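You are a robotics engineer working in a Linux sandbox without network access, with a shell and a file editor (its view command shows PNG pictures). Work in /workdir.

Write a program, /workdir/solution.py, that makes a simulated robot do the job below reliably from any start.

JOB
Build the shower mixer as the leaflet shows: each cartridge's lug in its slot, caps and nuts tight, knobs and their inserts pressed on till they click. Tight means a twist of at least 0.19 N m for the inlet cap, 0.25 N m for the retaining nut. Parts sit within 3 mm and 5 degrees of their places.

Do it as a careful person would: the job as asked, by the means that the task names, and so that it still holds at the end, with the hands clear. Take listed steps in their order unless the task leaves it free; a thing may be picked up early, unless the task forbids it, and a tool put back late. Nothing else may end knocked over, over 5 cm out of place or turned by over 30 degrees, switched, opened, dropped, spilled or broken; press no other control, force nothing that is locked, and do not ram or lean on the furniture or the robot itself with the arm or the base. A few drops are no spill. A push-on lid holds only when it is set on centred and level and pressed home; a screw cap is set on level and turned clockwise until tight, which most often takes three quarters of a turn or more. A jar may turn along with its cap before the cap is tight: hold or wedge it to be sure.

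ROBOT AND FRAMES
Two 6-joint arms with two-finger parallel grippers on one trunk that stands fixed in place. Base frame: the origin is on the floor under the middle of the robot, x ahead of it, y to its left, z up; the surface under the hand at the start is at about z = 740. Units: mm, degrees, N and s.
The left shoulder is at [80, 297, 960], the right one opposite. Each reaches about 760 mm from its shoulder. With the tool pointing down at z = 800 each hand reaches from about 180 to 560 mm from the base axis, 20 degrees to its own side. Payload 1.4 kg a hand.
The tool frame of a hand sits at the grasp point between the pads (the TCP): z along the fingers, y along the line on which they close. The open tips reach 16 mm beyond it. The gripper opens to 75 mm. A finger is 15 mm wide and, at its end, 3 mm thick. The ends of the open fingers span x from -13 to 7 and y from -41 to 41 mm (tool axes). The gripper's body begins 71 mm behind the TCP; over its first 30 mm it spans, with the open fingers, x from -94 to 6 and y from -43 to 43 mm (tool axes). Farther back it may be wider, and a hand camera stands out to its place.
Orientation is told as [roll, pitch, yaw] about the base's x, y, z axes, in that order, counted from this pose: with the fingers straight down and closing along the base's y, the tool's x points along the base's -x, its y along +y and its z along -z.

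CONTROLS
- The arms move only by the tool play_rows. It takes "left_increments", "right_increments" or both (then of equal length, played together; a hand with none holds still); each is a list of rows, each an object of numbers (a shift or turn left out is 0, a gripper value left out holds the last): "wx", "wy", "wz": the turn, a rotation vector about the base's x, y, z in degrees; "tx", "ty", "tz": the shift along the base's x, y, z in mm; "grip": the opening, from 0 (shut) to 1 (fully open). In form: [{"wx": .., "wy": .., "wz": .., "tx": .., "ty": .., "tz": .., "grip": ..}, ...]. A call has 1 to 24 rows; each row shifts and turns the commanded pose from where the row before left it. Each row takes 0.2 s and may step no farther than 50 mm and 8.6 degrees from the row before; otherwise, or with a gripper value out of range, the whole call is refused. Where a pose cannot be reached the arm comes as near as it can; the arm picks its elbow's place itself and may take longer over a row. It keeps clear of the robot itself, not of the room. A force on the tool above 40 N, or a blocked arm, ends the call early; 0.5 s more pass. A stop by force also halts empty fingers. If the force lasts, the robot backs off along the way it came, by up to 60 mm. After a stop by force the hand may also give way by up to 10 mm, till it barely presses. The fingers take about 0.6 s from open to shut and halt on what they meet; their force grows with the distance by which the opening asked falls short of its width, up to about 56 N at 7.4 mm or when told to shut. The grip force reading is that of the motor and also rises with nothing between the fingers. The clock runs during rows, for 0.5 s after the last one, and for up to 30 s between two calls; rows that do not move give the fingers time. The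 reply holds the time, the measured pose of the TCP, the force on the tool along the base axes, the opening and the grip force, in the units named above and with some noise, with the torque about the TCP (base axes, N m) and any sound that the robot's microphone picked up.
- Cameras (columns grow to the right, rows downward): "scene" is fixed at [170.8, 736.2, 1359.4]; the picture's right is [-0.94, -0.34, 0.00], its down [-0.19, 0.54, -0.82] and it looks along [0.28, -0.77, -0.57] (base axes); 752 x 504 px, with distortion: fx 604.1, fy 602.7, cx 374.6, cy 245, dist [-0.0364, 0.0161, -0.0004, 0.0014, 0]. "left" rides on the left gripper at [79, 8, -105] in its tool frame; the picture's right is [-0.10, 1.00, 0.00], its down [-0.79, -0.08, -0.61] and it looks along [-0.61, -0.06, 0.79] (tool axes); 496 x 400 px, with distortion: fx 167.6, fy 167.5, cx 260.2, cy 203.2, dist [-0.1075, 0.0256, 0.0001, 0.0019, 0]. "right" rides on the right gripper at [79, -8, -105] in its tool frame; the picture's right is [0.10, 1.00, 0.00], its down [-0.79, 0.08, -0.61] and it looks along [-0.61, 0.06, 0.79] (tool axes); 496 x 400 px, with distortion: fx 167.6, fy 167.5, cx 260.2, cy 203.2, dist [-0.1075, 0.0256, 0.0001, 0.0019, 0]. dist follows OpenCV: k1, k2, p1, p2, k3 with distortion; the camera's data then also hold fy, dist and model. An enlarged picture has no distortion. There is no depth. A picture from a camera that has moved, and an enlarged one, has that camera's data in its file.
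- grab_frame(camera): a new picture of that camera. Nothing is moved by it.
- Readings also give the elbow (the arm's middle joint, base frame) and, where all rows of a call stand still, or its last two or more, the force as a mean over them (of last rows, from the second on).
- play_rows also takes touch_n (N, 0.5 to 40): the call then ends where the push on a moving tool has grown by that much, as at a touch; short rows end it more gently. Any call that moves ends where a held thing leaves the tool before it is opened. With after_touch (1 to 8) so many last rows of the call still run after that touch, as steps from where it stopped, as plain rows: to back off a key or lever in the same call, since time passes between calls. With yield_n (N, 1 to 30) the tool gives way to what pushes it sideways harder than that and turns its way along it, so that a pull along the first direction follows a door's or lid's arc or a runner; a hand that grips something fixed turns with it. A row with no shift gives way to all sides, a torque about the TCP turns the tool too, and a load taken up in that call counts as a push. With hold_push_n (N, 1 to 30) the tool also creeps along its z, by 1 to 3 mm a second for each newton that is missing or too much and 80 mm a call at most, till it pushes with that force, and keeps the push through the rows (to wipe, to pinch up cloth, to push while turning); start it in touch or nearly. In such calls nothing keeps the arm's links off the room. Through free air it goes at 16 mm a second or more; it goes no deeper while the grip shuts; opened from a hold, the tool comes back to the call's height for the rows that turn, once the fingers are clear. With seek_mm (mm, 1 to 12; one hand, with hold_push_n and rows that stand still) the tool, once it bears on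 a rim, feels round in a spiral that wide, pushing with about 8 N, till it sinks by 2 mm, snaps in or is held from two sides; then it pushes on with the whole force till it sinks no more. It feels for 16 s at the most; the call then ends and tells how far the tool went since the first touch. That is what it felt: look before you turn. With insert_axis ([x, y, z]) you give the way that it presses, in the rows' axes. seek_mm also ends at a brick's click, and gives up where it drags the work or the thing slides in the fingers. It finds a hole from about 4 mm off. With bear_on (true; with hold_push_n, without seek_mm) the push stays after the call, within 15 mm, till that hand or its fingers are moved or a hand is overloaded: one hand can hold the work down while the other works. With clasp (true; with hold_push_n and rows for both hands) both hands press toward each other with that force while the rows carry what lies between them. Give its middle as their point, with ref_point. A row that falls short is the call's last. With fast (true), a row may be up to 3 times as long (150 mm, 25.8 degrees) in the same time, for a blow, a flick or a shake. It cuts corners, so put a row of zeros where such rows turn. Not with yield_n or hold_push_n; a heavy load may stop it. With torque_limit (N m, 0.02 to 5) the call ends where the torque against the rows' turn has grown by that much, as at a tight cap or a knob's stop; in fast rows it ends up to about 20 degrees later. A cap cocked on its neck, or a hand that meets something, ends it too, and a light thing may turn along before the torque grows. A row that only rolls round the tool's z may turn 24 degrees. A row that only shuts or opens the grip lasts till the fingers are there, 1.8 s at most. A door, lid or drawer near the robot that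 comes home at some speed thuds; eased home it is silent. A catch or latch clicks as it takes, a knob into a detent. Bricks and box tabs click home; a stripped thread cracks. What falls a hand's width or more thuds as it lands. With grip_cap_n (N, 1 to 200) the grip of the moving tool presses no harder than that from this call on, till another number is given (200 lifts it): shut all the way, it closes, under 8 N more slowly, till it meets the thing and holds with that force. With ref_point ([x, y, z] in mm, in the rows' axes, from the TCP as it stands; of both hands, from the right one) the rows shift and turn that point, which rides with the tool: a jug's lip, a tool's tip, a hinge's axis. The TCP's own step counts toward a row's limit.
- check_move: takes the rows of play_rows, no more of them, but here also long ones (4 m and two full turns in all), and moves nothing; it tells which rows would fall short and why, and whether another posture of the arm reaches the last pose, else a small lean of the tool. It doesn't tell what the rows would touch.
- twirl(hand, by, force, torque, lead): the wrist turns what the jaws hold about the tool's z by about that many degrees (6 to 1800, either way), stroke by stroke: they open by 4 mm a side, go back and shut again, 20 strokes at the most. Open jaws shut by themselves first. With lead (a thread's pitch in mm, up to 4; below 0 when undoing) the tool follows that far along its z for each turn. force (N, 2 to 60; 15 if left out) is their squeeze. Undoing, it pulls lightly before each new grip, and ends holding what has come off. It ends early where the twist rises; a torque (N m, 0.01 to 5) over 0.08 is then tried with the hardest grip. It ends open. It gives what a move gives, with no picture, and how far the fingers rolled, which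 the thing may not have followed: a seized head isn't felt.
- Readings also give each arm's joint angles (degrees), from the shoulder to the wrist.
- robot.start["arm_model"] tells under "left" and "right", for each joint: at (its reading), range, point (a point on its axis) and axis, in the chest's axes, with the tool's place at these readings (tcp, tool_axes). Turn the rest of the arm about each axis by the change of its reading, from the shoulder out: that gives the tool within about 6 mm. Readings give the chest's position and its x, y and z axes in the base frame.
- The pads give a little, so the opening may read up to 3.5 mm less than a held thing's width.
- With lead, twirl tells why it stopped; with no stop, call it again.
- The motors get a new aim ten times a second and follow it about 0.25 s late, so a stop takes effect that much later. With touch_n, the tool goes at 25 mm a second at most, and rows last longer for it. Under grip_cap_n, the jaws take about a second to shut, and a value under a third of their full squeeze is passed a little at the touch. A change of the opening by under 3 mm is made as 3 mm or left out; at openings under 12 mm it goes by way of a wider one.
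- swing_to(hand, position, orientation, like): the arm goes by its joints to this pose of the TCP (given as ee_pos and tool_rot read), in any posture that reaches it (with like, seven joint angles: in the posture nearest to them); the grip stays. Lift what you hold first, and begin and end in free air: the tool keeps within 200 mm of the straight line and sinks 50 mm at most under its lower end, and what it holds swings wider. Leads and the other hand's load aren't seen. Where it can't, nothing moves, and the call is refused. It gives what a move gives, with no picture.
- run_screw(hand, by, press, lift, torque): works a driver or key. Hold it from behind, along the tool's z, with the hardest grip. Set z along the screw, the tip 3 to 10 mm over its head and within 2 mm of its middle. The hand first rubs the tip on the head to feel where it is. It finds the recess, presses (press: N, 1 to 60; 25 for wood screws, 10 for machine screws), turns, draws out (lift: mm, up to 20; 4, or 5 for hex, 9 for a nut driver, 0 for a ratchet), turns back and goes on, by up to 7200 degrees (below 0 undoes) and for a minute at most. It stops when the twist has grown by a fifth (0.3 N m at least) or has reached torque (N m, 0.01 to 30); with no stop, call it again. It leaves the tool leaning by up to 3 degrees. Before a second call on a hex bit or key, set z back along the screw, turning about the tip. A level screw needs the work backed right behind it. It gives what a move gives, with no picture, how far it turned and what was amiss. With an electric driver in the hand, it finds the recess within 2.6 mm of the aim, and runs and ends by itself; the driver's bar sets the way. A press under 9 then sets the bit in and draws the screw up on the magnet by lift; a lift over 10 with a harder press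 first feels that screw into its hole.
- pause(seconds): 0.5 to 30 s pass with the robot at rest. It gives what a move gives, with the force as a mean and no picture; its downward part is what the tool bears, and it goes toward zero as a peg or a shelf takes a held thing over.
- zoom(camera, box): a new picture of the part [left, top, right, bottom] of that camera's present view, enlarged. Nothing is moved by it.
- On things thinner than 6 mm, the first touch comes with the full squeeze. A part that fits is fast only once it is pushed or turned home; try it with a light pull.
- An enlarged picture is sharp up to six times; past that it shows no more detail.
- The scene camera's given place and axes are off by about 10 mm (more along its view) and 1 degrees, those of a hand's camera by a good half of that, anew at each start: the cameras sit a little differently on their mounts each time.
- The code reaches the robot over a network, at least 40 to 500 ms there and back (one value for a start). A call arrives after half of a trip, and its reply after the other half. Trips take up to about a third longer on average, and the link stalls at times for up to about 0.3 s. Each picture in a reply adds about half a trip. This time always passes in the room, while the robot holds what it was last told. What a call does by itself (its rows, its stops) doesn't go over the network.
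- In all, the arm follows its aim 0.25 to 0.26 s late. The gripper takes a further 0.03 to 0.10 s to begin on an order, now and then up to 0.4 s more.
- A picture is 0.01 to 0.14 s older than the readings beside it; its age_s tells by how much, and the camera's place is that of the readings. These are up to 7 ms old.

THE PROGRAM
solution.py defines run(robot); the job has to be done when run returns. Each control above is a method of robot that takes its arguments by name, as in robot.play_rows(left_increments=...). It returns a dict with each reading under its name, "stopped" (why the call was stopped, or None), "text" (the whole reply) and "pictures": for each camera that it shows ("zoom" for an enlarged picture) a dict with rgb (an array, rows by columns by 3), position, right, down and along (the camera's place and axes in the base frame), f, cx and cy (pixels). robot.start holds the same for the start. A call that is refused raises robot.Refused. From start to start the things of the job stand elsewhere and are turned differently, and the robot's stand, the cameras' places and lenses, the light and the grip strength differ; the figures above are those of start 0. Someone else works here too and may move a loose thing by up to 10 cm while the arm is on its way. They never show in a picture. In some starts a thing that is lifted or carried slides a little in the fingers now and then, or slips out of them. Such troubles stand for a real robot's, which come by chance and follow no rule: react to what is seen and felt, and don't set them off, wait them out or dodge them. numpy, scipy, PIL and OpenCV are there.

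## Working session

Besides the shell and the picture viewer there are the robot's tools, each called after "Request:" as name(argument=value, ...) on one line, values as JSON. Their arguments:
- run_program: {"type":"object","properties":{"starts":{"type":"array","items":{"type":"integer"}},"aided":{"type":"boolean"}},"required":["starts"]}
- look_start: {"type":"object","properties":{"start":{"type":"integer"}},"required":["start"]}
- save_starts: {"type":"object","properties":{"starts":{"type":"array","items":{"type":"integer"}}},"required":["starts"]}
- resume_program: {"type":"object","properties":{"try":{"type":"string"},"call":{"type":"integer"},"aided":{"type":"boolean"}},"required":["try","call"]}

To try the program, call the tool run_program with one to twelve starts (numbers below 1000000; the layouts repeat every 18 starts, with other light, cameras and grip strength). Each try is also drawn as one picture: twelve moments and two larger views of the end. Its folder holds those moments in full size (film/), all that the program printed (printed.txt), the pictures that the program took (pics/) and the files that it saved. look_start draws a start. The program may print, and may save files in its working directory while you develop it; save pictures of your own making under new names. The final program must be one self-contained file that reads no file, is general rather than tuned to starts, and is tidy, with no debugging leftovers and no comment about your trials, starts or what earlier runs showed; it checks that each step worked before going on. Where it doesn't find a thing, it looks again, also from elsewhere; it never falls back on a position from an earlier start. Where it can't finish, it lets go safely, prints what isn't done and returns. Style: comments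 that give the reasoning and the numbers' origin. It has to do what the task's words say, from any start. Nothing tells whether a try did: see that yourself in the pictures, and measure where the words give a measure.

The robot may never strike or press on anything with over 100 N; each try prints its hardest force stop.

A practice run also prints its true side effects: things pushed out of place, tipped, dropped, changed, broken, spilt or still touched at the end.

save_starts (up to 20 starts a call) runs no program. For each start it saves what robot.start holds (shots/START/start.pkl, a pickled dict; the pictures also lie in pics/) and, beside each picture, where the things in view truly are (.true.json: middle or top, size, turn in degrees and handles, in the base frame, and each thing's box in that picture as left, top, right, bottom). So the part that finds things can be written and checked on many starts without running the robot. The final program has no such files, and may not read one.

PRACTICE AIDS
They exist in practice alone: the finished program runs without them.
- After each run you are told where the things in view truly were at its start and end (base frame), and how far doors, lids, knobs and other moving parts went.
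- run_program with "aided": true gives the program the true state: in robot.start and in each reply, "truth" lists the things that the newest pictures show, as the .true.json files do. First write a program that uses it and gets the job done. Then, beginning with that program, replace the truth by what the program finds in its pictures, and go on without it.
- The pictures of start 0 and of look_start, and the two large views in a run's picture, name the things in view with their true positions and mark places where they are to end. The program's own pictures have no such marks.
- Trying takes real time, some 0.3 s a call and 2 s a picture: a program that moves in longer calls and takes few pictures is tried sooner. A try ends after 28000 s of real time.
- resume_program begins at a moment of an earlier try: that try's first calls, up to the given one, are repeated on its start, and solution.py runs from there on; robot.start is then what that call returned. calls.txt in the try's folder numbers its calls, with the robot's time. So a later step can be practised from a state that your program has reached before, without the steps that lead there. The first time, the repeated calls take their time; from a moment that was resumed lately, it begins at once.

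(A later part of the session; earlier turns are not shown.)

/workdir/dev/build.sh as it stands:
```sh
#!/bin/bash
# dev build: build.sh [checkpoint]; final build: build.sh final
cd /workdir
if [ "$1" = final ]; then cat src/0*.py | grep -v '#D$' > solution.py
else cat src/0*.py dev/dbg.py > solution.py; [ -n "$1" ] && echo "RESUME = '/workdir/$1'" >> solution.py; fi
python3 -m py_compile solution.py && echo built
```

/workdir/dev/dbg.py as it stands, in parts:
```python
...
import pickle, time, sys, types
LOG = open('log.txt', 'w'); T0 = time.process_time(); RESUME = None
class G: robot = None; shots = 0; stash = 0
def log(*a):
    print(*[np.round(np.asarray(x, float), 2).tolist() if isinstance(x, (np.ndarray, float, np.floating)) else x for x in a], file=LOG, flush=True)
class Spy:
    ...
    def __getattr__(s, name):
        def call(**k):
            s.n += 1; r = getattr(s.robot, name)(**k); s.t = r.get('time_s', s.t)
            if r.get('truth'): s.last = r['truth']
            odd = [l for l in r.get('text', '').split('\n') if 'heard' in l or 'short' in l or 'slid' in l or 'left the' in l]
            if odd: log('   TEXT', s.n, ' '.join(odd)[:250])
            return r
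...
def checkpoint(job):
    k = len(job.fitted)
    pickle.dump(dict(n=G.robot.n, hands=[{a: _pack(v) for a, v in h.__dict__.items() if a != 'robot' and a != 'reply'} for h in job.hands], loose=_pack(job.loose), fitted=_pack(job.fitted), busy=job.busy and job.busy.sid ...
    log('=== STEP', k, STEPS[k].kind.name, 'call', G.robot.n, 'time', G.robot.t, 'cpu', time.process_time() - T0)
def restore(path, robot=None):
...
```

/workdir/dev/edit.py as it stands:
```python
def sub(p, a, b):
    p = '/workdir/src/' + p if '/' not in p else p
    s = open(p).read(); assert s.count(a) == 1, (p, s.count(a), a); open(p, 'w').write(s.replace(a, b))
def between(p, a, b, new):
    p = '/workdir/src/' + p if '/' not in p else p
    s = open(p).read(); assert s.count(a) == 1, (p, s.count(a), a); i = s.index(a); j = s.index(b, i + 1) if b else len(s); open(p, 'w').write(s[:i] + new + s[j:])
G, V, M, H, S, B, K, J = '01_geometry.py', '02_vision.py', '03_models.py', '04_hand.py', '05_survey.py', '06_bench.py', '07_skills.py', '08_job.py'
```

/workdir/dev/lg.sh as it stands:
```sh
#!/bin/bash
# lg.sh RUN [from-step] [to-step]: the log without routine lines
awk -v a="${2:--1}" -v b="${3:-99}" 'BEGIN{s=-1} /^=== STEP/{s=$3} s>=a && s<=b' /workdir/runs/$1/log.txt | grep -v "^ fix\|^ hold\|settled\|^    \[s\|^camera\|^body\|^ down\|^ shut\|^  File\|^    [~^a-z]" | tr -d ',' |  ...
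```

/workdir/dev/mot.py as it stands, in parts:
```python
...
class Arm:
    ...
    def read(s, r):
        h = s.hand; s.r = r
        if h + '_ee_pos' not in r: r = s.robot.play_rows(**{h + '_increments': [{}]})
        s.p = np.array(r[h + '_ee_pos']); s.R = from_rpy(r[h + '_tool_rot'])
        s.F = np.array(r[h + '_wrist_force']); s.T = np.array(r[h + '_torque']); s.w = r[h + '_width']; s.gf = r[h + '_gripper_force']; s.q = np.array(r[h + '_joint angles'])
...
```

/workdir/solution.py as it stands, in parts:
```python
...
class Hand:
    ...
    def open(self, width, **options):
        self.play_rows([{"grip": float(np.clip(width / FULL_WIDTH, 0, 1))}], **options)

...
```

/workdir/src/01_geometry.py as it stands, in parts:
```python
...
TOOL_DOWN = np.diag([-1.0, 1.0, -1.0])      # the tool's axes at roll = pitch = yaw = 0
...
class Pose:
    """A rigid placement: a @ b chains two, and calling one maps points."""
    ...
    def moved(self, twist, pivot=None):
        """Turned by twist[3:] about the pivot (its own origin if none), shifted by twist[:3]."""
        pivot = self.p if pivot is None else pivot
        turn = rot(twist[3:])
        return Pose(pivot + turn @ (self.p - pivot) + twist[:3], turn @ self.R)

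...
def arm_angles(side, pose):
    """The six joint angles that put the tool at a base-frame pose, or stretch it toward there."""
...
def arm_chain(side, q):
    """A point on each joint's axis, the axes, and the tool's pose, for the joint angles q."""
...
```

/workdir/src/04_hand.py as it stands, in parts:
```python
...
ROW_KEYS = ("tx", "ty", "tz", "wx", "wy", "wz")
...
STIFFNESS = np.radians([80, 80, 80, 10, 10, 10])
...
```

Request:
run_program(starts=[0,1,2], aided=true)

```text
start 0: the program ran to its end; ended at 934 s after 727 calls; force stops 0; side effects: none; picture: runs/045_start0/film.png
truly, at the start (base frame, mm): check valve middle [393.0, 251.0, 748.0], turned -77.0 degrees; inlet filter middle [314.0, 142.0, 747.0], turned 10.0 degrees; check valve middle [501.0, -183.0, 748.0], turned 107.0 degrees; inlet filter middle [382.0, -52.0, 747.0], turned -11.0 degrees; thermostatic cartridge middle [360.0, 203.0, 780.0], turned -5.0 degrees; trim sleeve middle [585.0, 321.0, 761.0], turned -146.0 degrees; diverter cartridge middle [639.0, 24.0, 774.0], turned 0.0 degrees; trim sleeve middle [640.0, -227.0, 761.0], turned -32.0 degrees; temperature stop ring middle [632.0, 219.0, 745.0], turned 90.0 degrees; face plate middle [450.0, 52.0, 744.0], turned 90.0 degrees; inlet cap middle [353.0, -111.0, 750.0], turned -145.0 degrees; inlet cap middle [370.0, -6.0, 750.0], turned -165.0 degrees; retaining nut middle [566.0, 241.0, 746.0], turned -91.0 degrees; temperature knob middle [469.0, 274.0, 756.0], turned 125.0 degrees; knob insert middle [370.0, 306.0, 748.0], turned 172.0 degrees; retaining nut middle [344.0, -197.0, 746.0], turned 71.0 degrees
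truly, at the end (base frame, mm): check valve middle [569.0, 134.0, 774.0], turned -84.0 degrees; inlet filter middle [570.0, 134.0, 789.0], turned 28.0 degrees; check valve middle [570.0, -54.0, 774.0], turned 106.0 degrees; inlet filter middle [570.0, -54.0, 788.0], turned -34.0 degrees; thermostatic cartridge middle [360.0, 203.0, 780.0], turned -5.0 degrees; trim sleeve middle [585.0, 321.0, 761.0], turned -146.0 degrees; diverter cartridge middle [639.0, 24.0, 774.0], turned 0.0 degrees; trim sleeve middle [640.0, -227.0, 761.0], turned -32.0 degrees; temperature stop ring middle [632.0, 219.0, 745.0], turned 90.0 degrees; face plate middle [450.0, 52.0, 744.0], turned 90.0 degrees; inlet cap middle [337.0, 122.0, 750.0], turned -119.0 degrees; inlet cap middle [319.0, 159.0, 750.0], turned -174.0 degrees; retaining nut middle [566.0, 241.0, 746.0], turned -91.0 degrees; temperature knob middle [469.0, 274.0, 756.0], turned 125.0 degrees; knob insert middle [370.0, 306.0, 748.0], turned 172.0 degrees; retaining nut middle [344.0, -197.0, 746.0], turned 71.0 degrees

start 1: the program ran to its end; ended at 660 s after 490 calls; force stops 0; side effects: none; picture: runs/045_start1/film.png
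truly, at the start (base frame, mm): check valve middle [587.0, -49.0, 748.0], turned -37.0 degrees; inlet filter middle [295.0, 68.0, 747.0], turned -144.0 degrees; check valve middle [505.0, 279.0, 748.0], turned -19.0 degrees; inlet filter middle [358.0, 154.0, 747.0], turned 105.0 degrees; thermostatic cartridge middle [617.0, 290.0, 780.0], turned 101.0 degrees; trim sleeve middle [322.0, 253.0, 761.0], turned -141.0 degrees; diverter cartridge middle [349.0, -132.0, 774.0], turned 76.0 degrees; trim sleeve middle [418.0, -178.0, 761.0], turned -86.0 degrees; temperature stop ring middle [316.0, 4.0, 745.0], turned -165.0 degrees; face plate middle [417.0, 5.0, 744.0], turned -90.0 degrees; inlet cap middle [368.0, -267.0, 750.0], turned -32.0 degrees; inlet cap middle [326.0, -67.0, 750.0], turned 88.0 degrees; retaining nut middle [592.0, 228.0, 746.0], turned 86.0 degrees; temperature knob middle [446.0, 242.0, 756.0], turned 83.0 degrees; knob insert middle [357.0, 114.0, 748.0], turned 2.0 degrees; retaining nut middle [440.0, -240.0, 746.0], turned 85.0 degrees
truly, at the end (base frame, mm): inlet filter middle [520.0, -104.0, 790.0], turned -175.0 degrees; inlet filter middle [520.0, 83.0, 788.0], turned 133.0 degrees; thermostatic cartridge middle [617.0, 290.0, 780.0], turned 101.0 degrees; trim sleeve middle [322.0, 253.0, 761.0], turned -141.0 degrees; diverter cartridge middle [349.0, -132.0, 774.0], turned 76.0 degrees; trim sleeve middle [418.0, -178.0, 761.0], turned -86.0 degrees; temperature stop ring middle [316.0, 4.0, 745.0], turned -165.0 degrees; face plate middle [417.0, 5.0, 744.0], turned -90.0 degrees; inlet cap middle [368.0, -267.0, 750.0], turned -32.0 degrees; inlet cap middle [326.0, -67.0, 750.0], turned 88.0 degrees; retaining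 nut middle [592.0, 228.0, 746.0], turned 86.0 degrees; temperature knob middle [446.0, 242.0, 756.0], turned 83.0 degrees; knob insert middle [357.0, 114.0, 748.0], turned 2.0 degrees; retaining nut middle [440.0, -240.0, 746.0], turned 85.0 degrees; flow knob middle [286.0, -205.0, 753.0], turned -19.0 degrees; knob insert middle [509.0, -314.0, 748.0], turned -55.0 degrees

start 2: the program ran to its end; ended at 500 s after 305 calls; force stops 0; side effects: none; picture: runs/045_start2/film.png
truly, at the start (base frame, mm): check valve middle [383.0, -52.0, 748.0], turned 134.0 degrees; inlet filter middle [517.0, -127.0, 747.0], turned 18.0 degrees; check valve middle [350.0, 176.0, 748.0], turned 57.0 degrees; inlet filter middle [520.0, -239.0, 747.0], turned -59.0 degrees; thermostatic cartridge middle [395.0, 220.0, 780.0], turned 21.0 degrees; trim sleeve middle [476.0, 272.0, 761.0], turned 0.0 degrees; diverter cartridge middle [637.0, -74.0, 774.0], turned 73.0 degrees; trim sleeve middle [604.0, -161.0, 761.0], turned -96.0 degrees; temperature stop ring middle [384.0, 340.0, 745.0], turned -174.0 degrees; face plate middle [453.0, 51.0, 744.0], turned -87.0 degrees; inlet cap middle [637.0, 87.0, 750.0], turned -122.0 degrees; inlet cap middle [369.0, -100.0, 750.0], turned 26.0 degrees; retaining nut middle [583.0, 232.0, 746.0], turned -156.0 degrees; temperature knob middle [336.0, 259.0, 756.0], turned -166.0 degrees; knob insert middle [394.0, 279.0, 748.0], turned 153.0 degrees; retaining nut middle [355.0, -208.0, 746.0], turned -148.0 degrees
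truly, at the end (base frame, mm): check valve middle [570.0, -54.0, 774.0], turned 122.0 degrees; inlet filter middle [570.0, 134.0, 790.0], turned 119.0 degrees; check valve middle [570.0, 134.0, 774.0], turned 60.0 degrees; inlet filter middle [520.0, -239.0, 747.0], turned -59.0 degrees; thermostatic cartridge middle [395.0, 220.0, 780.0], turned 21.0 degrees; trim sleeve middle [476.0, 272.0, 761.0], turned 0.0 degrees; diverter cartridge middle [637.0, -74.0, 774.0], turned 73.0 degrees; trim sleeve middle [604.0, -161.0, 761.0], turned -96.0 degrees; temperature stop ring middle [384.0, 340.0, 745.0], turned -174.0 degrees; face plate middle [453.0, 51.0, 744.0], turned -87.0 degrees; inlet cap middle [637.0, 87.0, 750.0], turned -122.0 degrees; inlet cap middle [369.0, -100.0, 750.0], turned 26.0 degrees; retaining nut middle [583.0, 232.0, 746.0], turned -156.0 degrees; temperature knob middle [336.0, 259.0, 756.0], turned -166.0 degrees; knob insert middle [394.0, 279.0, 748.0], turned 153.0 degrees; retaining nut middle [355.0, -208.0, 746.0], turned -148.0 degrees
```

```bash
cd /workdir; for s in 0 1 2; do echo "--- $s"; dev/lg.sh 045_start$s 0 | grep -v "steered\|^ see\| hover\| sunk" | cut -c1-135 | head -60; done
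```

```text
--- 0
=== STEP 0 check valve call 49 time 54.7 cpu 19.57
PICK check valve [-176.93 213.29 -0.0] left 30 -19.76 -25.16 1.02
 SET check valve 0 0 [-0.67 0.59 50.05] rim 55.8 [0.6 -0.3 0.0] 0.43 T [570 134 49.0]/-83.0/1
 depth 0.25 [0.0 94.0 27.0] T [570 134 26.0]/-84.0/0
=== STEP 1 check valve call 81 time 116.1 cpu 22.32
PICK check valve [-70.49 -224.39 -0.0] right 30 22.49 21.64 0.74
 SET check valve 0 0 [0.02 -0.23 50.86] rim 55.8 [-0.3 -1.5 -0.1] 0.36 T [570 134 26.0]/-84.0/0 [570 -54 50.0]/106.0/1
 depth 0.18 [0.0 -94.0 26.5] T [570 134 26.0]/-84.0/0 [570 -54 26.0]/106.0/0
=== STEP 2 inlet filter call 117 time 166.0 cpu 25.27
PICK inlet filter [-257.17 104.68 -0.0] left 30 -42.49 -25.16 0.83
   UNSTEERED [0.69 -1.06 2.23] 0.57
 SET inlet filter 0 0 [-3.68 2.0 52.22] rim 55.8 [-1.9 1.1 0.9] 0.32 T [569 134 49.0]/28.0/0
  pulled 7.94 [0.7 0.2 -0.8] T [570 134 55.0]/28.0/0
 SET inlet filter 0 0 [3.3 -1.42 59.11] rim 55.8 [-0.3 0.2 1.1] 0.75 T [575 131 56.0]/28.0/1
  pulled 7.95 [-0.4 0.2 -0.6] T [574 131 62.0]/28.0/0
 SET inlet filter 0 0 [-1.8 1.64 51.2] rim 55.8 [-0.9 -0.4 -0.5] 0.59 T [569 134 49.0]/28.0/1
 depth 0.72 [0.0 94.0 53.0] T [569 134 49.0]/28.0/1
   UNSTEERED [4.67 -1.3 11.0] 1.29
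TROUBLE the left arm does not get where it is sent T [570 134 42.0]/28.0/9
 depth 0.7 [0.0 94.0 44.5] T [570 134 42.0]/28.0/9
   UNSTEERED [1.21 -0.66 -2.22] 0.51
 depth 0.59 [0.0 94.0 42.5] T [570 134 40.0]/28.0/8
=== STEP 3 inlet filter call 242 time 331.6 cpu 32.13
PICK inlet filter [-189.92 -90.15 0.0] right 30 45.17 21.64 1.06
 SET inlet filter 0 0 [-0.98 -0.98 51.45] rim 55.8 [-0.7 -0.7 2.4] 0.16 T [570 134 40.0]/28.0/8 [570 -55 49.0]/-34.0/1
 depth 0.69 [0.0 -94.0 52.5] T [570 134 40.0]/28.0/8 [570 -55 49.0]/-34.0/1
   UNSTEERED [4.27 1.39 5.56] 1.18
TROUBLE the right arm does not get where it is sent T [570 134 40.0]/28.0/8 [570 -55 48.0]/-34.0/3
 depth 0.67 [0.0 -94.0 53.5] T [570 134 40.0]/28.0/8 [570 -55 48.0]/-34.0/3
   UNSTEERED [0.81 0.64 1.89] 0.21
 depth 0.53 [0.0 -94.0 42.0] T [570 134 40.0]/28.0/8 [570 -54 41.0]/-34.0/3
=== STEP 4 inlet cap call 330 time 450.8 cpu 36.3
PICK inlet cap [-201.42 -44.31 -0.0] left 30 -51.11 -25.16 0.33
 SET inlet cap 0 0 [-0.17 0.22 54.89] rim 55.8 [-0.4 -1.1 0.8] 0.12 T [570 134 54.0]/-139.0/0
  pulled 9.03 [-0.8 0.1 -1.6] T [570 134 61.0]/-139.0/0
   UNSTEERED [-0.45 -0.07 0.61] 0.49
 SET inlet cap 0 0 [-1.73 1.25 56.03] rim 55.8 [-3.1 0.7 2.1] 0.4 T [570 134 54.0]/-139.0/0
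  pulled 14.72 [1.7 0.0 -0.7] T [574 133 67.0]/-139.0/1
 SET inlet cap 0 0 [-1.49 1.01 55.98] rim 55.8 [0.5 -0.4 -0.1] 0.15 T [570 134 54.0]/-140.0/0
  pulled 23.54 [-0.7 -0.3 -0.5] T [574 133 76.0]/-140.0/1
 SET inlet cap 1.5 0 [-0.87 0.66 55.64] rim 55.8 [-0.9 0.2 2.5] 0.42 T [570 134 54.0]/-141.0/0
  pulled 5.05 [-0.7 0.0 -0.7] T [570 134 57.0]/-141.0/0
   UNSTEERED [1.22 -0.52 1.79] 0.6
 SET inlet cap -1.5 0 [2.46 -0.99 57.93] rim 55.8 [-0.7 -0.3 1.0] 0.82 T [573 132 56.0]/-141.0/0
  pulled 8.36 [0.8 -1.3 -0.7] T [570 133 62.0]/-141.0/1
   UNSTEERED [1.07 -0.14 3.08] 0.3
 SET inlet cap 0 1.2 [2.49 0.46 57.02] rim 55.8 [-0.8 1.0 -1.1] 0.68 T [571 135 57.0]/-141.0/0
  pulled 15.35 [0.3 -0.1 -0.5] T [574 134 71.0]/-141.0/0
 SET inlet cap 0 -1.2 [0.82 -1.87 56.32] rim 55.8 [-0.9 0.5 -0.4] 0.34 T [569 133 57.0]/-141.0/0
  pulled 16.11 [-0.6 -0.5 -1.6] T [572 132 71.0]/-141.0/0
TROUBLE the inlet cap would not go into its place T [572 132 71.0]/-141.0/0
 inspect 0.0 [-1.58 -2.72 0.83] 3.86 T 
 inspect 0.0 [-1.97 -1.82 8.04] 4.7 T 
PICK inlet cap [-229.88 85.03 -0.0] left 30 -41.88 -25.16 0.49
   TEXT 539 stopped in row 5 (left hand): the held thing left the tool; the commanded pose is now the measured one
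  STOP left stopped in row 5 (left hand): the held thing left the tool; the commanded pose is now the measured one [0.7 0.0 -1.4] [-0.0
TROUBLE the inlet cap has slipped out of the fingers T 
 inspect 0.0 [0.78 -2.55 -4.43] 9.88 T 
 inspect 0.0 [-2.84 -1.12 5.84] 6.77 T 
PICK inlet cap [-219.44 -150.38 -0.0] left 30 -59.4 -25.16 0.3
--- 1
=== STEP 0 check valve call 49 time 57.7 cpu 18.49
PICK check valve [-13.66 292.19 -0.0] left 30 0.85 -24.39 0.61
 SET check valve 0 0 [-1.01 0.51 51.53] rim 55.8 [0.0 0.3 1.4] 0.2 T [520 84 50.0]/-44.0/1
 depth 0.16 [0.0 94.0 26.0] T [520 84 26.0]/-66.0/0
=== STEP 1 check valve call 98 time 135.9 cpu 22.92
PICK check valve [68.26 -39.31 -0.0] right 30 3.57 21.12 2.01
   UNSTEERED [-0.27 0.34 -0.26] 0.58
 SET check valve 0 0 [0.22 -0.28 52.3] rim 55.8 [-1.1 0.5 0.2] 0.22 T [521 -104 51.0]/-18.0/1 [520 84 26.0]/-66.0/0
 depth 0.25 [0.0 -94.0 29.0] T [520 -104 26.0]/-18.0/0 [520 84 26.0]/-66.0/0
=== STEP 2 inlet filter call 158 time 214.0 cpu 27.53
PICK inlet filter [-163.01 163.78 0.0] right 35 53.39 37.39 1.47
 SET inlet filter 0 0 [0.12 -0.44 56.77] rim 55.8 [0.0 -0.6 -0.8] 4.41 T [519 83 55.0]/90.0/6
  pulled 17.16 [0.2 -0.7 0.6] T [523 86 71.0]/90.0/6
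 SET inlet filter 0 0 [1.35 0.71 53.26] rim 55.8 [0.7 0.4 1.3] 13.07 T [518 82 53.0]/92.0/12
  pulled 8.54 [-1.8 -0.3 -0.7] T [517 82 60.0]/92.0/12
 SET inlet filter 0 0 [-0.11 -1.02 54.54] rim 55.8 [-0.8 -1.0 0.6] 0.8 T [520 83 53.0]/91.0/2
  pulled 11.0 [0.0 -0.6 -0.2] T [518 82 62.0]/92.0/2
 SET inlet filter 1.5 0 [-0.11 -0.25 54.32] rim 55.8 [0.0 0.1 1.9] 8.78 T [520 84 53.0]/91.0/2
  pulled 11.39 [-1.3 -1.1 -0.6] T [519 83 63.0]/92.0/2
 SET inlet filter -1.5 0 [0.48 0.63 53.66] rim 55.8 [-3.5 -3.2 3.6] 9.23 T [521 84 53.0]/92.0/2
  pulled 13.68 [0.2 0.2 0.0] T [519 84 65.0]/92.0/2
 SET inlet filter 0 1.2 [1.2 3.38 57.07] rim 55.8 [-0.1 0.3 -0.1] 1.2 T [524 89 55.0]/92.0/6
  pulled 13.57 [1.6 2.4 -0.5] T [523 89 67.0]/92.0/6
 SET inlet filter 0 -1.2 [2.69 1.37 54.8] rim 55.8 [-0.6 0.1 -0.2] 0.7 T [519 83 53.0]/92.0/6
  pulled 15.17 [0.4 0.3 -0.3] T [521 84 67.0]/92.0/6
TROUBLE the inlet filter would not go into its place T [521 84 67.0]/92.0/6
 depth 0.33 None T 
 depth 0.33 None T 
PICK inlet filter [-227.21 177.88 0.0] left 30 -48.84 -24.39 1.05
 SET inlet filter 0 0 [0.9 0.28 50.12] rim 55.8 [-0.9 0.4 0.6] 0.08 T [521 84 49.0]/140.0/1
 depth 0.54 [0.0 94.0 42.0] T [520 83 41.0]/133.0/0
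=== STEP 3 inlet filter call 410 time 531.9 cpu 45.9
PICK inlet filter [-225.87 75.2 0.0] right 30 53.09 21.12 0.65
 SET inlet filter 0 0 [-0.32 -0.93 51.64] rim 55.8 [-1.5 -0.9 1.3] 0.07 T [520 -105 50.0]/-175.0/1 [520 83 41.0]/133.0/0
 depth 0.69 [0.0 -94.0 53.5] T [520 -105 50.0]/-175.0/1 [520 83 41.0]/133.0/0
 depth 0.56 [0.0 -94.0 43.0] T [520 -104 41.0]/-175.0/8 [520 83 41.0]/133.0/0
 depth 0.56 [0.0 -94.0 43.0] T [520 -104 41.0]/-175.0/8 [520 83 41.0]/133.0/0
 depth 0.56 [0.0 -94.0 43.0] T [520 -104 41.0]/-175.0/8 [520 83 41.0]/133.0/0
END Traceback (most recent call last):
          ~~~~~~~~~~~~~~~~^^
                     ^^^^^^^^^^^^^^^^^^^^^^^^^^^^^^
RuntimeError: dev stop

--- 2
=== STEP 0 check valve call 49 time 70.3 cpu 19.81
PICK check valve [-223.32 131.31 -0.0] left 30 -14.16 -11.99 0.65
 SET check valve 0 0 [-1.67 0.24 50.77] rim 55.8 [-0.9 0.5 -0.2] 0.06 T [570 134 49.0]/60.0/1
 depth 0.15 [0.0 94.0 26.0] T [570 134 26.0]/60.0/0
=== STEP 1 check valve call 95 time 157.4 cpu 23.93
PICK check valve [-187.94 -88.51 0.0] right 30 31.32 20.18 0.94
 SET check valve 0 0 [-1.01 -1.0 49.68] rim 55.8 [0.1 0.7 1.9] 0.25 T [570 -54 48.0]/122.0/1 [570 134 26.0]/60.0/0
 depth 0.04 [0.0 -94.0 25.0] T [570 -54 26.0]/122.0/0 [570 134 26.0]/60.0/0
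=== STEP 2 inlet filter call 144 time 234.7 cpu 27.8
PICK inlet filter [-53.3 -167.37 0.0] left 40 -40.55 -11.99 2.99
 SET inlet filter 0 0 [-5.46 1.36 40.68] rim 55.8 [-2.1 0.7 0.0] 1.64 T [571 134 48.0]/45.0/1
  pulled 10.91 [-1.1 -0.3 -1.5] T [573 133 59.0]/45.0/0
TROUBLE the inlet filter is not seen in the fingers T [524 146 39.0]/45.0/24
 depth 0.33 None T [366 10 0.0]/99.0/180
 depth 0.33 None T [366 10 0.0]/99.0/180
PICK inlet filter [-214.81 -33.28 -0.0] left 30 -41.06 -21.99 0.71
 SET inlet filter 0 0 [-0.24 0.03 50.7] rim 55.8 [0.8 0.8 2.0] 0.1 T [569 134 50.0]/120.0/179
 depth 0.7 [0.0 94.0 53.5] T [569 134 50.0]/120.0/179
 depth 0.6 [0.0 94.0 43.5] T [570 134 42.0]/119.0/170
 depth 0.59 [0.0 94.0 43.5] T [570 134 41.0]/119.0/170
END Traceback (most recent call last):
          ~~~~~~~~~~~~~~~~^^
                     ^^^^^^^^^^^^^^^^^^^^^^^^^^^^^^
RuntimeError: dev stop
```

```bash
cd /workdir && sed -n '100,106p' runs/045_start0/calls.txt | cut -c1-400; ls runs/045_start0/pics | head -5; sed -n '/def arm_chain/,$p' src/01_geometry.py; dev/lg.sh 045_start0 2 2 | grep -A8 "depth 0.72"; grep -n "TEXT" runs/045_start*/log.txt | cut -c1-200
```

```text
100 145.3 s play_rows
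101 146.7 s play_rows
102 147.6 s play_rows
103 148.6 s play_rows
104 149.6 s play_rows
105 150.6 s play_rows
106 151.6 s play_rows
000_left.json
000_left.png
000_right.json
000_right.png
000_scene.json
def arm_chain(side, q):
    """A point on each joint's axis, the axes, and the tool's pose, for the joint angles q."""
    heading = rot(q[0] * EZ)
    across = heading[:, 1]
    slope = q[1] + q[2] - ELBOW_STRAIGHT
    shoulder = FOOT[side] + SHOULDER * heading[:, 0]
    elbow = shoulder + UPPER_ARM * rot(q[1] * across)[:, 2]
    wrist = elbow + FOREARM * rot(slope * across)[:, 2]
    R = rot((slope + q[3] + ELBOW_STRAIGHT - 180) * across) @ heading @ TOOL_DOWN
    centre, fifth = wrist + WRIST * R[:, 2], -R[:, 0]
    R = rot(q[4] * fifth) @ R
    sixth = -R[:, 2]
    R = rot(q[5] * sixth) @ R
    return (np.array([FOOT[side], shoulder, elbow, wrist, centre, centre]),
            np.array([EZ, across, across, across, fifth, sixth]),
            Pose(centre + HAND * R[:, 2] + HAND_OFFSET * R[:, 0], R))


 depth 0.72 [0.0 94.0 53.0] T [569 134 49.0]/28.0/1
   UNSTEERED [4.67 -1.3 11.0] 1.29
TROUBLE the left arm does not get where it is sent T [570 134 42.0]/28.0/9
 depth 0.7 [0.0 94.0 44.5] T [570 134 42.0]/28.0/9
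   UNSTEERED [1.21 -0.66 -2.22] 0.51
 depth 0.59 [0.0 94.0 42.5] T [570 134 40.0]/28.0/8
runs/045_start0/log.txt:325:   TEXT 539 stopped in row 5 (left hand): the held thing left the tool; the commanded pose is now the measured one
runs/045_start0/log.txt:477:   TEXT 719 stopped in row 4 (left hand): the held thing left the tool; the commanded pose is now the measured one
```

```bash
cd /workdir && python3 - <<'EOF'
exec(open('dev/edit.py').read())
sub('/workdir/dev/dbg.py', '''            if r.get('truth'): s.last''', '''            if name == 'play_rows':
                fr, names = sys._getframe(1), []
                while fr and len(names) < 7: names.append(fr.f_code.co_name); fr = fr.f_back
                with open('trace.pkl', 'ab') as f: pickle.dump((s.n, names, k, {a: v for a, v in r.items() if a not in ('pictures', 'truth', 'text')}), f)
            if r.get('truth'): s.last''')
sub('/workdir/dev/dbg.py', '''    log('=== STEP', k,''', '''    if k == STOP: raise RuntimeError('dev stop')
    log('=== STEP', k,''')
sub('/workdir/dev/dbg.py', "RESUME = None", "RESUME = STOP = None")
EOF
dev/build.sh; echo "STOP = 2" >> solution.py
```

```text
built
```

Request:
run_program(starts=[0,3,4,5], aided=true)

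```text
start 0: the program ran to its end; ended at 233 s after 172 calls; force stops 0; side effects: none; picture: runs/046_start0/film.png
truly, at the start (base frame, mm): check valve middle [393.0, 251.0, 748.0], turned -77.0 degrees; inlet filter middle [314.0, 142.0, 747.0], turned 10.0 degrees; check valve middle [501.0, -183.0, 748.0], turned 107.0 degrees; inlet filter middle [382.0, -52.0, 747.0], turned -11.0 degrees; thermostatic cartridge middle [360.0, 203.0, 780.0], turned -5.0 degrees; trim sleeve middle [585.0, 321.0, 761.0], turned -146.0 degrees; diverter cartridge middle [639.0, 24.0, 774.0], turned 0.0 degrees; trim sleeve middle [640.0, -227.0, 761.0], turned -32.0 degrees; temperature stop ring middle [632.0, 219.0, 745.0], turned 90.0 degrees; face plate middle [450.0, 52.0, 744.0], turned 90.0 degrees; inlet cap middle [353.0, -111.0, 750.0], turned -145.0 degrees; inlet cap middle [370.0, -6.0, 750.0], turned -165.0 degrees; retaining nut middle [566.0, 241.0, 746.0], turned -91.0 degrees; temperature knob middle [469.0, 274.0, 756.0], turned 125.0 degrees; knob insert middle [370.0, 306.0, 748.0], turned 172.0 degrees; retaining nut middle [344.0, -197.0, 746.0], turned 71.0 degrees
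truly, at the end (base frame, mm): check valve middle [570.0, 134.0, 774.0], turned -81.0 degrees; inlet filter middle [314.0, 142.0, 747.0], turned 10.0 degrees; check valve middle [570.0, -54.0, 774.0], turned 154.0 degrees; inlet filter middle [382.0, -52.0, 747.0], turned -11.0 degrees; thermostatic cartridge middle [360.0, 203.0, 780.0], turned -5.0 degrees; trim sleeve middle [585.0, 321.0, 761.0], turned -146.0 degrees; diverter cartridge middle [639.0, 24.0, 774.0], turned 0.0 degrees; trim sleeve middle [640.0, -227.0, 761.0], turned -32.0 degrees; temperature stop ring middle [632.0, 219.0, 745.0], turned 90.0 degrees; face plate middle [450.0, 52.0, 744.0], turned 90.0 degrees; inlet cap middle [353.0, -111.0, 750.0], turned -145.0 degrees; inlet cap middle [370.0, -6.0, 750.0], turned -165.0 degrees; retaining nut middle [566.0, 241.0, 746.0], turned -91.0 degrees; temperature knob middle [469.0, 274.0, 756.0], turned 125.0 degrees; knob insert middle [370.0, 306.0, 748.0], turned 172.0 degrees; retaining nut middle [344.0, -197.0, 746.0], turned 71.0 degrees

start 3: the program ran to its end; ended at 269 s after 150 calls; force stops 0; side effects: none; picture: runs/046_start3/film.png
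truly, at the start (base frame, mm): check valve middle [625.0, 294.0, 748.0], turned 44.0 degrees; inlet filter middle [327.0, 3.0, 747.0], turned 143.0 degrees; check valve middle [632.0, 13.0, 748.0], turned 25.0 degrees; inlet filter middle [475.0, 257.0, 747.0], turned -87.0 degrees; thermostatic cartridge middle [494.0, 44.0, 780.0], turned 130.0 degrees; trim sleeve middle [556.0, 251.0, 761.0], turned 29.0 degrees; diverter cartridge middle [677.0, -209.0, 774.0], turned -166.0 degrees; trim sleeve middle [541.0, -267.0, 761.0], turned -92.0 degrees; temperature stop ring middle [622.0, 216.0, 745.0], turned 93.0 degrees; face plate middle [412.0, 40.0, 744.0], turned -82.0 degrees; inlet cap middle [488.0, -139.0, 750.0], turned 80.0 degrees; inlet cap middle [368.0, -199.0, 750.0], turned -91.0 degrees; retaining nut middle [482.0, 201.0, 746.0], turned 120.0 degrees; temperature knob middle [414.0, 285.0, 756.0], turned 10.0 degrees; knob insert middle [358.0, 214.0, 748.0], turned -16.0 degrees; retaining nut middle [570.0, -189.0, 746.0], turned -180.0 degrees
truly, at the end (base frame, mm): inlet filter middle [327.0, 3.0, 747.0], turned 143.0 degrees; check valve middle [570.0, -54.0, 774.0], turned 47.0 degrees; inlet filter middle [475.0, 257.0, 747.0], turned -87.0 degrees; thermostatic cartridge middle [494.0, 44.0, 780.0], turned 130.0 degrees; trim sleeve middle [556.0, 251.0, 761.0], turned 29.0 degrees; diverter cartridge middle [677.0, -209.0, 774.0], turned -166.0 degrees; trim sleeve middle [541.0, -267.0, 761.0], turned -92.0 degrees; temperature stop ring middle [622.0, 216.0, 745.0], turned 93.0 degrees; face plate middle [412.0, 40.0, 744.0], turned -82.0 degrees; inlet cap middle [488.0, -139.0, 750.0], turned 80.0 degrees; inlet cap middle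 [368.0, -199.0, 750.0], turned -91.0 degrees; retaining nut middle [482.0, 201.0, 746.0], turned 120.0 degrees; temperature knob middle [414.0, 285.0, 756.0], turned 10.0 degrees; knob insert middle [358.0, 214.0, 748.0], turned -16.0 degrees; retaining nut middle [570.0, -189.0, 746.0], turned -180.0 degrees; flow knob middle [473.0, -227.0, 753.0], turned -22.0 degrees

start 4: the program ran to its end; ended at 249 s after 134 calls; force stops 0; side effects: none; picture: runs/046_start4/film.png
truly, at the start (base frame, mm): check valve middle [448.0, -94.0, 748.0], turned 103.0 degrees; inlet filter middle [345.0, 154.0, 747.0], turned -66.0 degrees; check valve middle [416.0, 242.0, 748.0], turned 51.0 degrees; inlet filter middle [430.0, -199.0, 747.0], turned -176.0 degrees; thermostatic cartridge middle [640.0, 27.0, 780.0], turned -5.0 degrees; trim sleeve middle [635.0, 284.0, 761.0], turned -92.0 degrees; diverter cartridge middle [387.0, -113.0, 774.0], turned 34.0 degrees; trim sleeve middle [622.0, -227.0, 761.0], turned -150.0 degrees; temperature stop ring middle [428.0, 334.0, 745.0], turned -56.0 degrees; face plate middle [444.0, 71.0, 744.0], turned -89.0 degrees; inlet cap middle [345.0, 102.0, 750.0], turned -18.0 degrees; inlet cap middle [345.0, 274.0, 750.0], turned -26.0 degrees; retaining nut middle [493.0, 227.0, 746.0], turned 85.0 degrees; temperature knob middle [525.0, 327.0, 756.0], turned -27.0 degrees; knob insert middle [586.0, 226.0, 748.0], turned 58.0 degrees; retaining nut middle [364.0, -268.0, 746.0], turned -150.0 degrees
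truly, at the end (base frame, mm): check valve middle [570.0, -54.0, 774.0], turned 103.0 degrees; inlet filter middle [345.0, 154.0, 747.0], turned -66.0 degrees; check valve middle [570.0, 134.0, 774.0], turned 43.0 degrees; inlet filter middle [430.0, -199.0, 747.0], turned -176.0 degrees; thermostatic cartridge middle [640.0, 27.0, 780.0], turned -5.0 degrees; trim sleeve middle [635.0, 284.0, 761.0], turned -92.0 degrees; diverter cartridge middle [387.0, -113.0, 774.0], turned 34.0 degrees; trim sleeve middle [622.0, -227.0, 761.0], turned -150.0 degrees; temperature stop ring middle [428.0, 334.0, 745.0], turned -56.0 degrees; face plate middle [444.0, 71.0, 744.0], turned -89.0 degrees; inlet cap middle [345.0, 102.0, 750.0], turned -18.0 degrees; inlet cap middle [345.0, 274.0, 750.0], turned -26.0 degrees; retaining nut middle [493.0, 227.0, 746.0], turned 85.0 degrees; temperature knob middle [525.0, 327.0, 756.0], turned -27.0 degrees; knob insert middle [586.0, 226.0, 748.0], turned 58.0 degrees; retaining nut middle [364.0, -268.0, 746.0], turned -150.0 degrees

start 5: the program ran to its end; ended at 400 s after 302 calls; force stops 0; side effects: none; picture: runs/046_start5/film.png
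truly, at the start (base frame, mm): check valve middle [512.0, 193.0, 748.0], turned 2.0 degrees; inlet filter middle [416.0, -331.0, 747.0], turned 8.0 degrees; check valve middle [547.0, 122.0, 748.0], turned -6.0 degrees; inlet filter middle [331.0, -43.0, 747.0], turned 118.0 degrees; thermostatic cartridge middle [482.0, 48.0, 780.0], turned -83.0 degrees; trim sleeve middle [687.0, 232.0, 761.0], turned 107.0 degrees; diverter cartridge middle [362.0, -207.0, 774.0], turned -5.0 degrees; trim sleeve middle [524.0, -334.0, 761.0], turned 15.0 degrees; temperature stop ring middle [407.0, 207.0, 745.0], turned -89.0 degrees; face plate middle [441.0, -131.0, 744.0], turned -85.0 degrees; inlet cap middle [643.0, -52.0, 750.0], turned 114.0 degrees; inlet cap middle [638.0, -122.0, 750.0], turned -128.0 degrees; retaining nut middle [612.0, 100.0, 746.0], turned 157.0 degrees; temperature knob middle [475.0, 126.0, 756.0], turned -43.0 degrees; knob insert middle [614.0, 192.0, 748.0], turned 120.0 degrees; retaining nut middle [629.0, -267.0, 746.0], turned 112.0 degrees
truly, at the end (base frame, mm): inlet filter middle [416.0, -331.0, 747.0], turned 8.0 degrees; check valve middle [570.0, -154.0, 774.0], turned -20.0 degrees; inlet filter middle [331.0, -43.0, 747.0], turned 118.0 degrees; thermostatic cartridge middle [482.0, 48.0, 780.0], turned -83.0 degrees; trim sleeve middle [687.0, 232.0, 761.0], turned 107.0 degrees; diverter cartridge middle [362.0, -207.0, 774.0], turned -5.0 degrees; trim sleeve middle [524.0, -334.0, 761.0], turned 15.0 degrees; temperature stop ring middle [407.0, 207.0, 745.0], turned -89.0 degrees; face plate middle [441.0, -131.0, 744.0], turned -85.0 degrees; inlet cap middle [643.0, -52.0, 750.0], turned 114.0 degrees; inlet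 cap middle [638.0, -122.0, 750.0], turned -128.0 degrees; retaining nut middle [612.0, 100.0, 746.0], turned 157.0 degrees; temperature knob middle [475.0, 126.0, 756.0], turned -43.0 degrees; knob insert middle [614.0, 192.0, 748.0], turned 120.0 degrees; retaining nut middle [629.0, -267.0, 746.0], turned 112.0 degrees; flow knob middle [353.0, -329.0, 753.0], turned -69.0 degrees
```

```bash
cd /workdir && cat >> dev/lib.py <<'EOF'
def traced(run):
    out = []
    with open('/workdir/runs/%s/trace.pkl' % run, 'rb') as f:
        while True:
            try: out.append(pickle.load(f))
            except EOFError: return out
def moves(run):
    """per call: side, name, true command angles before/after, readings before/after, wrench"""
    cmd, q, out = {}, {}, []
    def reading(r, side): return Pose(r[side + '_ee_pos'], Rotation.from_euler('xyz', r[side + '_tool_rot'], degrees=True).as_matrix() @ TOOL_DOWN)
    for n, names, k, r in traced(run):
        if not cmd:
            for side in ('left', 'right'): cmd[side] = None; q[side] = arm_angles(side, reading(r, side))
        for side in ('left', 'right'):
            rows = k.get(side + '_increments')
            if not rows: continue
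            if cmd[side] is None:
                st = pickle.load(open('/workdir/shots/%s/start.pkl' % run.split('start')[1], 'rb')); cmd[side] = reading(st, side)
            c0 = arm_angles(side, cmd[side])
            for row in rows: cmd[side] = cmd[side].moved(np.array([row.get(a, 0) for a in ROW_KEYS]))
            if r['stopped']: cmd[side] = reading(r, side)
            q1 = arm_angles(side, reading(r, side))
            out.append(dict(n=n, side=side, names=names, c0=c0, c1=arm_angles(side, cmd[side]), q0=q[side], q1=q1, F=np.r_[r[side + '_wrist_force'], r[side + '_torque']], rows=len(rows), r=r)); q[side] = q1
    return out
EOF
cat > tmp/f1.py <<'EOF'
exec(open('/workdir/dev/lib.py').read())
run=sys.argv[1]; a,b=int(sys.argv[2]),int(sys.argv[3])
for m in moves(run):
    if a<=m['n']<=b:
        nm=[x for x in m['names'] if x not in ('play_rows','play','play_angles','call')][0]
        pts,ax,tool=arm_chain(m['side'],m['q1'])
        tau=(ax*(np.cross((tool.p-pts)/1000,m['F'][:3])+m['F'][3:])).sum(1)/STIFFNESS
        f=lambda v:' '.join('%5.2f'%x if abs(x)<9.9 else '%5.0f'%x for x in v)
        print('%3d %s %-5s dc %s |dq %s |d %s |F %s'%(m['n'],m['side'][0],nm[:5],f((m['c1']-m['c0'])[:5]),f((m['q1']-m['q0'])[:5]),f((m['c1']-m['q1'])[:5]),f(-tau[1:4])))
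EOF
python3 tmp/f1.py 046_start0 50 112
```

```text
 50 l open  dc  0.00  0.00  0.00  0.00  0.00 |dq  0.24 -0.14  0.21  0.14  0.03 |d  0.17 -0.98  0.56  0.35  0.17 |F  0.06  0.22  1.06
 51 r go    dc   -54   -61    65  2.91  0.64 |dq   -53   -60    64  2.49  0.55 |d -0.20 -0.58  0.42  0.62  0.28 |F  0.06  0.13  0.66
 52 l go    dc   -33 -2.84    38   -46  1.85 |dq   -33 -4.28    38   -46  1.98 |d -0.06  0.46  0.23 -0.20  0.04 |F  0.14  0.29  1.23
 54 l go    dc -2.92    24 -2.72   -21  1.22 |dq -2.67    24 -3.00   -21  1.01 |d -0.31  0.40  0.51 -0.33  0.26 |F  0.17  0.23  0.90
 56 l go    dc -0.43  3.58  2.31 -6.62  0.63 |dq -0.33  3.46  2.31 -6.36  0.34 |d -0.41  0.52  0.52 -0.59  0.55 |F -0.11 -0.15 -0.57
 58 l inch  dc  0.00  2.15 -1.10  0.00 -0.00 |dq -0.09  2.12 -0.38 -0.33  0.18 |d -0.32  0.56 -0.20 -0.26  0.37 |F  0.02 -0.10 -0.41
 59 l inch  dc -0.00  0.01 -0.00  1.13 -0.00 |dq -0.01  0.04 -0.08  0.65  0.10 |d -0.30  0.53 -0.12  0.22  0.27 |F  0.20  0.10  0.16
 60 l inch  dc -0.21  0.96  2.29 -4.03  0.42 |dq -0.07  1.12  1.54 -3.30  0.09 |d -0.44  0.36  0.63 -0.51  0.60 |F  0.01 -0.10 -0.55
 61 l inch  dc  0.00  0.00 -0.00 -0.29  0.00 |dq  0.07  0.06  0.06 -0.09 -0.14 |d -0.51  0.30  0.57 -0.70  0.73 |F  0.22  0.27  1.02
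 62 l inch  dc  0.00  0.01 -0.00 -0.41  0.00 |dq -0.25  0.06 -0.03 -0.26  0.56 |d -0.26  0.25  0.60 -0.85  0.18 |F -0.00  0.02  0.01
 63 l shut  dc  0.00  0.00  0.00  0.00  0.00 |dq  0.04  0.02  0.23 -0.56  0.01 |d -0.29  0.24  0.36 -0.29  0.17 |F  0.16  0.02 -0.16
 64 l follo dc  0.23 -9.33 -3.08  9.88 -0.46 |dq  0.13 -8.03 -2.58  9.18 -0.10 |d -0.19 -1.06 -0.13  0.41 -0.19 |F -0.11 -0.11 -0.20
 66 l go    dc   -11    33   -63    31  2.91 |dq   -11    32   -62    32  2.58 |d -0.33  0.63 -0.23 -0.65  0.14 |F -0.08 -0.22 -1.37
 68 l inch  dc -0.28  3.23 -1.90 -0.02 -0.00 |dq -0.27  2.68 -0.84 -0.64  0.06 |d -0.34  1.18 -1.29 -0.03  0.08 |F -0.26 -0.27 -1.05
 69 l inch  dc -0.09  0.83 -0.00  0.00 -0.00 |dq -0.15  0.97 -0.65 -0.01 -0.03 |d -0.28  1.05 -0.64 -0.02  0.11 |F -0.11 -0.35 -2.12
 70 l inch  dc -0.00  0.01  1.27 -0.00 -0.00 |dq  0.06  0.27  0.53 -0.17 -0.14 |d -0.33  0.79  0.10  0.15  0.25 |F  0.05 -0.04 -0.37
 71 l inch  dc -0.00 -0.00  0.00  0.71  0.10 |dq -0.14  0.05  0.40  0.43  0.19 |d -0.19  0.74 -0.30  0.44  0.15 |F -0.11 -0.36 -2.10
 72 l inch  dc  0.36 -2.38  2.09 -3.34 -0.45 |dq  0.18 -0.67  1.37 -2.02 -0.02 |d -0.02 -0.98  0.42 -0.88 -0.28 |F  0.15  0.44  2.58
 73 l inch  dc -0.22 -0.79  0.95 -1.06 -0.17 |dq -0.01 -0.68  0.78 -1.38 -0.32 |d -0.23 -1.09  0.59 -0.57 -0.13 |F  0.36  0.50  2.36
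 74 l inch  dc -0.00 -0.00  0.00  0.97  0.60 |dq -0.05 -0.08  0.24  0.32  0.16 |d -0.17 -1.01  0.35  0.08  0.32 |F -0.23 -0.10  0.02
 75 l inch  dc -0.00  0.01 -0.00 -0.62  0.26 |dq -0.03  0.06 -0.21  0.02  0.20 |d -0.15 -1.07  0.56 -0.57  0.38 |F  0.25  0.34  1.61
 76 l inch  dc -0.00 -0.00  0.00  0.47  0.16 |dq -0.03 -0.23  0.49 -0.18  0.17 |d -0.12 -0.84  0.07  0.09  0.37 |F  0.13  0.34  1.91
 77 l inch  dc -0.00  0.01 -0.00 -0.64  0.07 |dq  0.02 -0.03  0.04 -0.01  0.04 |d -0.14 -0.80  0.03 -0.55  0.40 |F -0.24 -0.04  0.39
 78 l inch  dc -0.00  0.00 -0.00 -0.28 -0.00 |dq -0.01  0.01 -0.04 -0.19  0.13 |d -0.13 -0.81  0.07 -0.63  0.28 |F -0.04  0.18  1.33
 80 l inch  dc  0.00 -0.29  0.10 -0.00 -0.00 |dq -0.02 -0.08  0.13 -0.15 -0.00 |d -0.11 -1.02  0.04 -0.48  0.28 |F -0.35 -0.28 -1.04
 81 l inch  dc -0.00 -0.01  0.00  0.67  0.15 |dq -0.03 -0.24  0.16 -0.06  0.30 |d -0.09 -0.79 -0.11  0.25  0.13 |F -0.37 -0.17 -0.09
 83 l sink  dc  0.00  2.35  0.03 -0.08 -0.20 |dq  0.03  0.64  0.35 -0.27 -0.07 |d -0.12  0.92 -0.44  0.45 -0.00 |F -0.15 -0.35 -1.99
 84 l push  dc  0.40 -0.94  1.16 -2.68 -0.89 |dq  0.29  0.01  1.11 -1.75 -0.61 |d -0.01 -0.04 -0.39 -0.49 -0.29 |F -0.08 -0.32 -1.95
 86 l open  dc  0.00  0.00  0.00  0.00  0.00 |dq  0.04  0.00 -0.02 -0.08 -0.08 |d -0.05 -0.04 -0.37 -0.41 -0.21 |F -0.09 -0.20 -1.14
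 87 l follo dc  0.12 -2.39 -2.69  4.03  0.01 |dq -0.04 -1.49 -2.02  2.60 -0.01 |d  0.11 -0.94 -1.04  1.02 -0.19 |F -0.34 -0.30 -0.89
 88 l open  dc  0.00  0.00  0.00  0.00  0.00 |dq  0.06  0.01 -0.07  0.05  0.02 |d  0.05 -0.96 -0.97  0.97 -0.21 |F -0.24 -0.03  0.47
 89 l go    dc -0.16  0.73   -29    31  0.27 |dq -0.11 -1.36   -29    31  0.04 |d  0.01  1.13 -1.47  1.12  0.02 |F -0.42 -0.60 -3.60
 91 r open  dc  0.00  0.00  0.00  0.00  0.00 |dq -0.08 -0.13  0.30  0.19  0.02 |d -0.12 -0.45  0.12  0.43  0.26 |F -0.06 -0.03  0.33
 92 l go    dc    48   -52    56  7.19 -6.21 |dq    48   -49    53  8.71 -6.17 |d -0.23 -1.02  1.58 -0.40 -0.02 |F  0.14  0.28  1.08
 93 r go    dc    41    23    10   -45 -4.37 |dq    41    22  9.71   -44 -3.57 |d  0.39  0.69  0.50 -0.73 -0.54 |F -0.11 -0.15 -0.47
 96 r go    dc  1.84    18 -7.17   -12 -1.24 |dq  1.92    18 -7.33   -12 -1.34 |d  0.31  0.47  0.66 -0.30 -0.44 |F  0.02  0.07  0.29
 98 r open  dc  0.00  0.00  0.00  0.00  0.00 |dq  0.00 -0.02  0.03 -0.01 -0.00 |d  0.31  0.48  0.63 -0.29 -0.44 |F -0.03  0.05  0.14
 99 r go    dc -1.42   -18  7.24    11  0.81 |dq -0.84   -17  6.91    11  0.11 |d -0.28 -1.02  0.95  0.23  0.26 |F  0.32  0.50  2.16
102 r open  dc  0.00  0.00  0.00  0.00  0.00 |dq  0.02 -0.15  0.45 -0.09 -0.03 |d -0.30 -0.87  0.50  0.32  0.29 |F -0.14 -0.03  0.22
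103 r go    dc    19 -7.14 -9.81    30   -12 |dq    18 -7.47 -8.54    30   -12 |d  0.41 -0.54 -0.77  0.49 -0.41 |F  0.03  0.07  0.53
109 r go    dc   -15    12   -11   -12  1.94 |dq   -14    11   -11   -11  1.26 |d -0.09  0.40 -0.38 -0.26  0.28 |F -0.16 -0.36 -1.95
```

```bash
cd /workdir && cat > tmp/f2.py <<'EOF'
exec(open('/workdir/dev/lib.py').read())
run=sys.argv[1]; a,b=int(sys.argv[2]),int(sys.argv[3])
ms=moves(run)
print({k:v for k,v in ms[20]['r'].items() if k.startswith('left') or k=='time_s'})
for m in ms:
    if a<=m['n']<=b:
        r=m['r']; s=m['side']; j=np.array(r[s+'_joint angles'])[[0,1,3,4,5,6]]-90*(np.arange(6)==4)
        f=lambda v:' '.join('%6.2f'%x for x in v)
        print('%3d %.1f cmd %s |joint %s | ik-joint %s'%(m['n'],r['time_s'],f(m['c1'][1:5]),f(j[1:5]),f((m['q1']-j)[1:5])))
# idle hand: noise
for side in ('left','right'):
    d=[]
    for m0,m1 in zip(ms,ms[1:]):
        if m0['side']!=side and m1['side']!=side:
            g=lambda r:np.r_[r[side+'_ee_pos'],r[side+'_tool_rot'],r[side+'_joint angles']]
            d.append(g(m1['r'])-g(m0['r']))
    print(side,np.round(np.median(np.abs(d),0)*1.48/1.41,3), np.round(np.std(d,0)/1.41,3))
EOF
python3 tmp/f2.py 046_start0 66 83
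```

```text
{'time_s': 75.1, 'left_ee_pos': [314.6, 431.7, 1011.2], 'left_tool_rot': [0.2, -23.6, -1.7], 'left_wrist_force': [0.7, 0.2, 0.7], 'left_mean force': [0.88, 0.16, 0.61], 'left_torque': [0.0, -0.04, 0.0], 'left_width': 32.5, 'left_gripper_force': 0.1, 'left_joint angles': [-30.0, -7.1, 0.0, 104.4, 62.2, 78.0, -29.5], 'left_elbow': [49.1, 294.2, 1222.0]}
 66 98.1 cmd  43.01  77.74  25.79  -5.27 |joint  42.70  77.40  26.70  -5.40 | ik-joint  -0.32   0.57  -0.26  -0.01
 68 99.8 cmd  46.24  75.84  25.77  -5.27 |joint  45.40  76.60  26.00  -5.40 | ik-joint  -0.34   0.53  -0.20   0.05
 69 100.8 cmd  47.08  75.84  25.77  -5.27 |joint  46.30  75.90  26.00  -5.40 | ik-joint  -0.27   0.58  -0.21   0.02
 70 101.8 cmd  47.09  77.11  25.77  -5.28 |joint  46.60  76.50  25.80  -5.50 | ik-joint  -0.30   0.51  -0.18  -0.03
 71 102.8 cmd  47.09  77.11  26.49  -5.18 |joint  46.60  76.90  26.20  -5.30 | ik-joint  -0.25   0.51  -0.15  -0.03
 72 104.0 cmd  44.71  79.20  23.15  -5.63 |joint  46.00  78.30  24.20  -5.40 | ik-joint  -0.31   0.48  -0.17   0.05
 73 105.0 cmd  43.92  80.15  22.09  -5.79 |joint  45.20  79.20  22.80  -5.60 | ik-joint  -0.19   0.37  -0.15  -0.07
 74 106.0 cmd  43.92  80.15  23.05  -5.19 |joint  45.20  79.20  23.30  -5.50 | ik-joint  -0.27   0.61  -0.32  -0.01
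 75 106.9 cmd  43.92  80.15  22.43  -4.93 |joint  45.20  79.20  23.10  -5.30 | ik-joint  -0.21   0.39  -0.10  -0.01
 76 107.9 cmd  43.92  80.15  22.90  -4.77 |joint  45.00  79.70  23.00  -5.10 | ik-joint  -0.24   0.38  -0.18  -0.04
 77 108.9 cmd  43.92  80.15  22.26  -4.69 |joint  45.00  79.70  23.00  -5.20 | ik-joint  -0.27   0.42  -0.19   0.11
 78 109.9 cmd  43.93  80.15  21.98  -4.69 |joint  45.00  79.70  22.70  -5.00 | ik-joint  -0.26   0.38  -0.09   0.03
 80 111.3 cmd  43.64  80.25  21.98  -4.69 |joint  45.00  79.70  22.70  -5.00 | ik-joint  -0.34   0.51  -0.24   0.03
 81 112.3 cmd  43.63  80.26  22.65  -4.55 |joint  44.70  79.90  22.60  -4.70 | ik-joint  -0.28   0.47  -0.20   0.03
 83 114.3 cmd  45.98  80.28  22.58  -4.75 |joint  45.40  80.10  22.40  -4.80 | ik-joint  -0.33   0.62  -0.27   0.05
left [0. 0. 0. 0. 0. 0. 0. 0. 0. 0. 0. 0. 0.] [0.05 0.04 0.05 0.01 0.01 0.01 0.01 0.02 0.   0.02 0.01 0.01 0.01]
right [0. 0. 0. 0. 0. 0. 0. 0. 0. 0. 0. 0. 0.] [0.04 0.04 0.06 0.02 0.02 0.01 0.01 0.02 0.   0.02 0.01 0.   0.  ]
```

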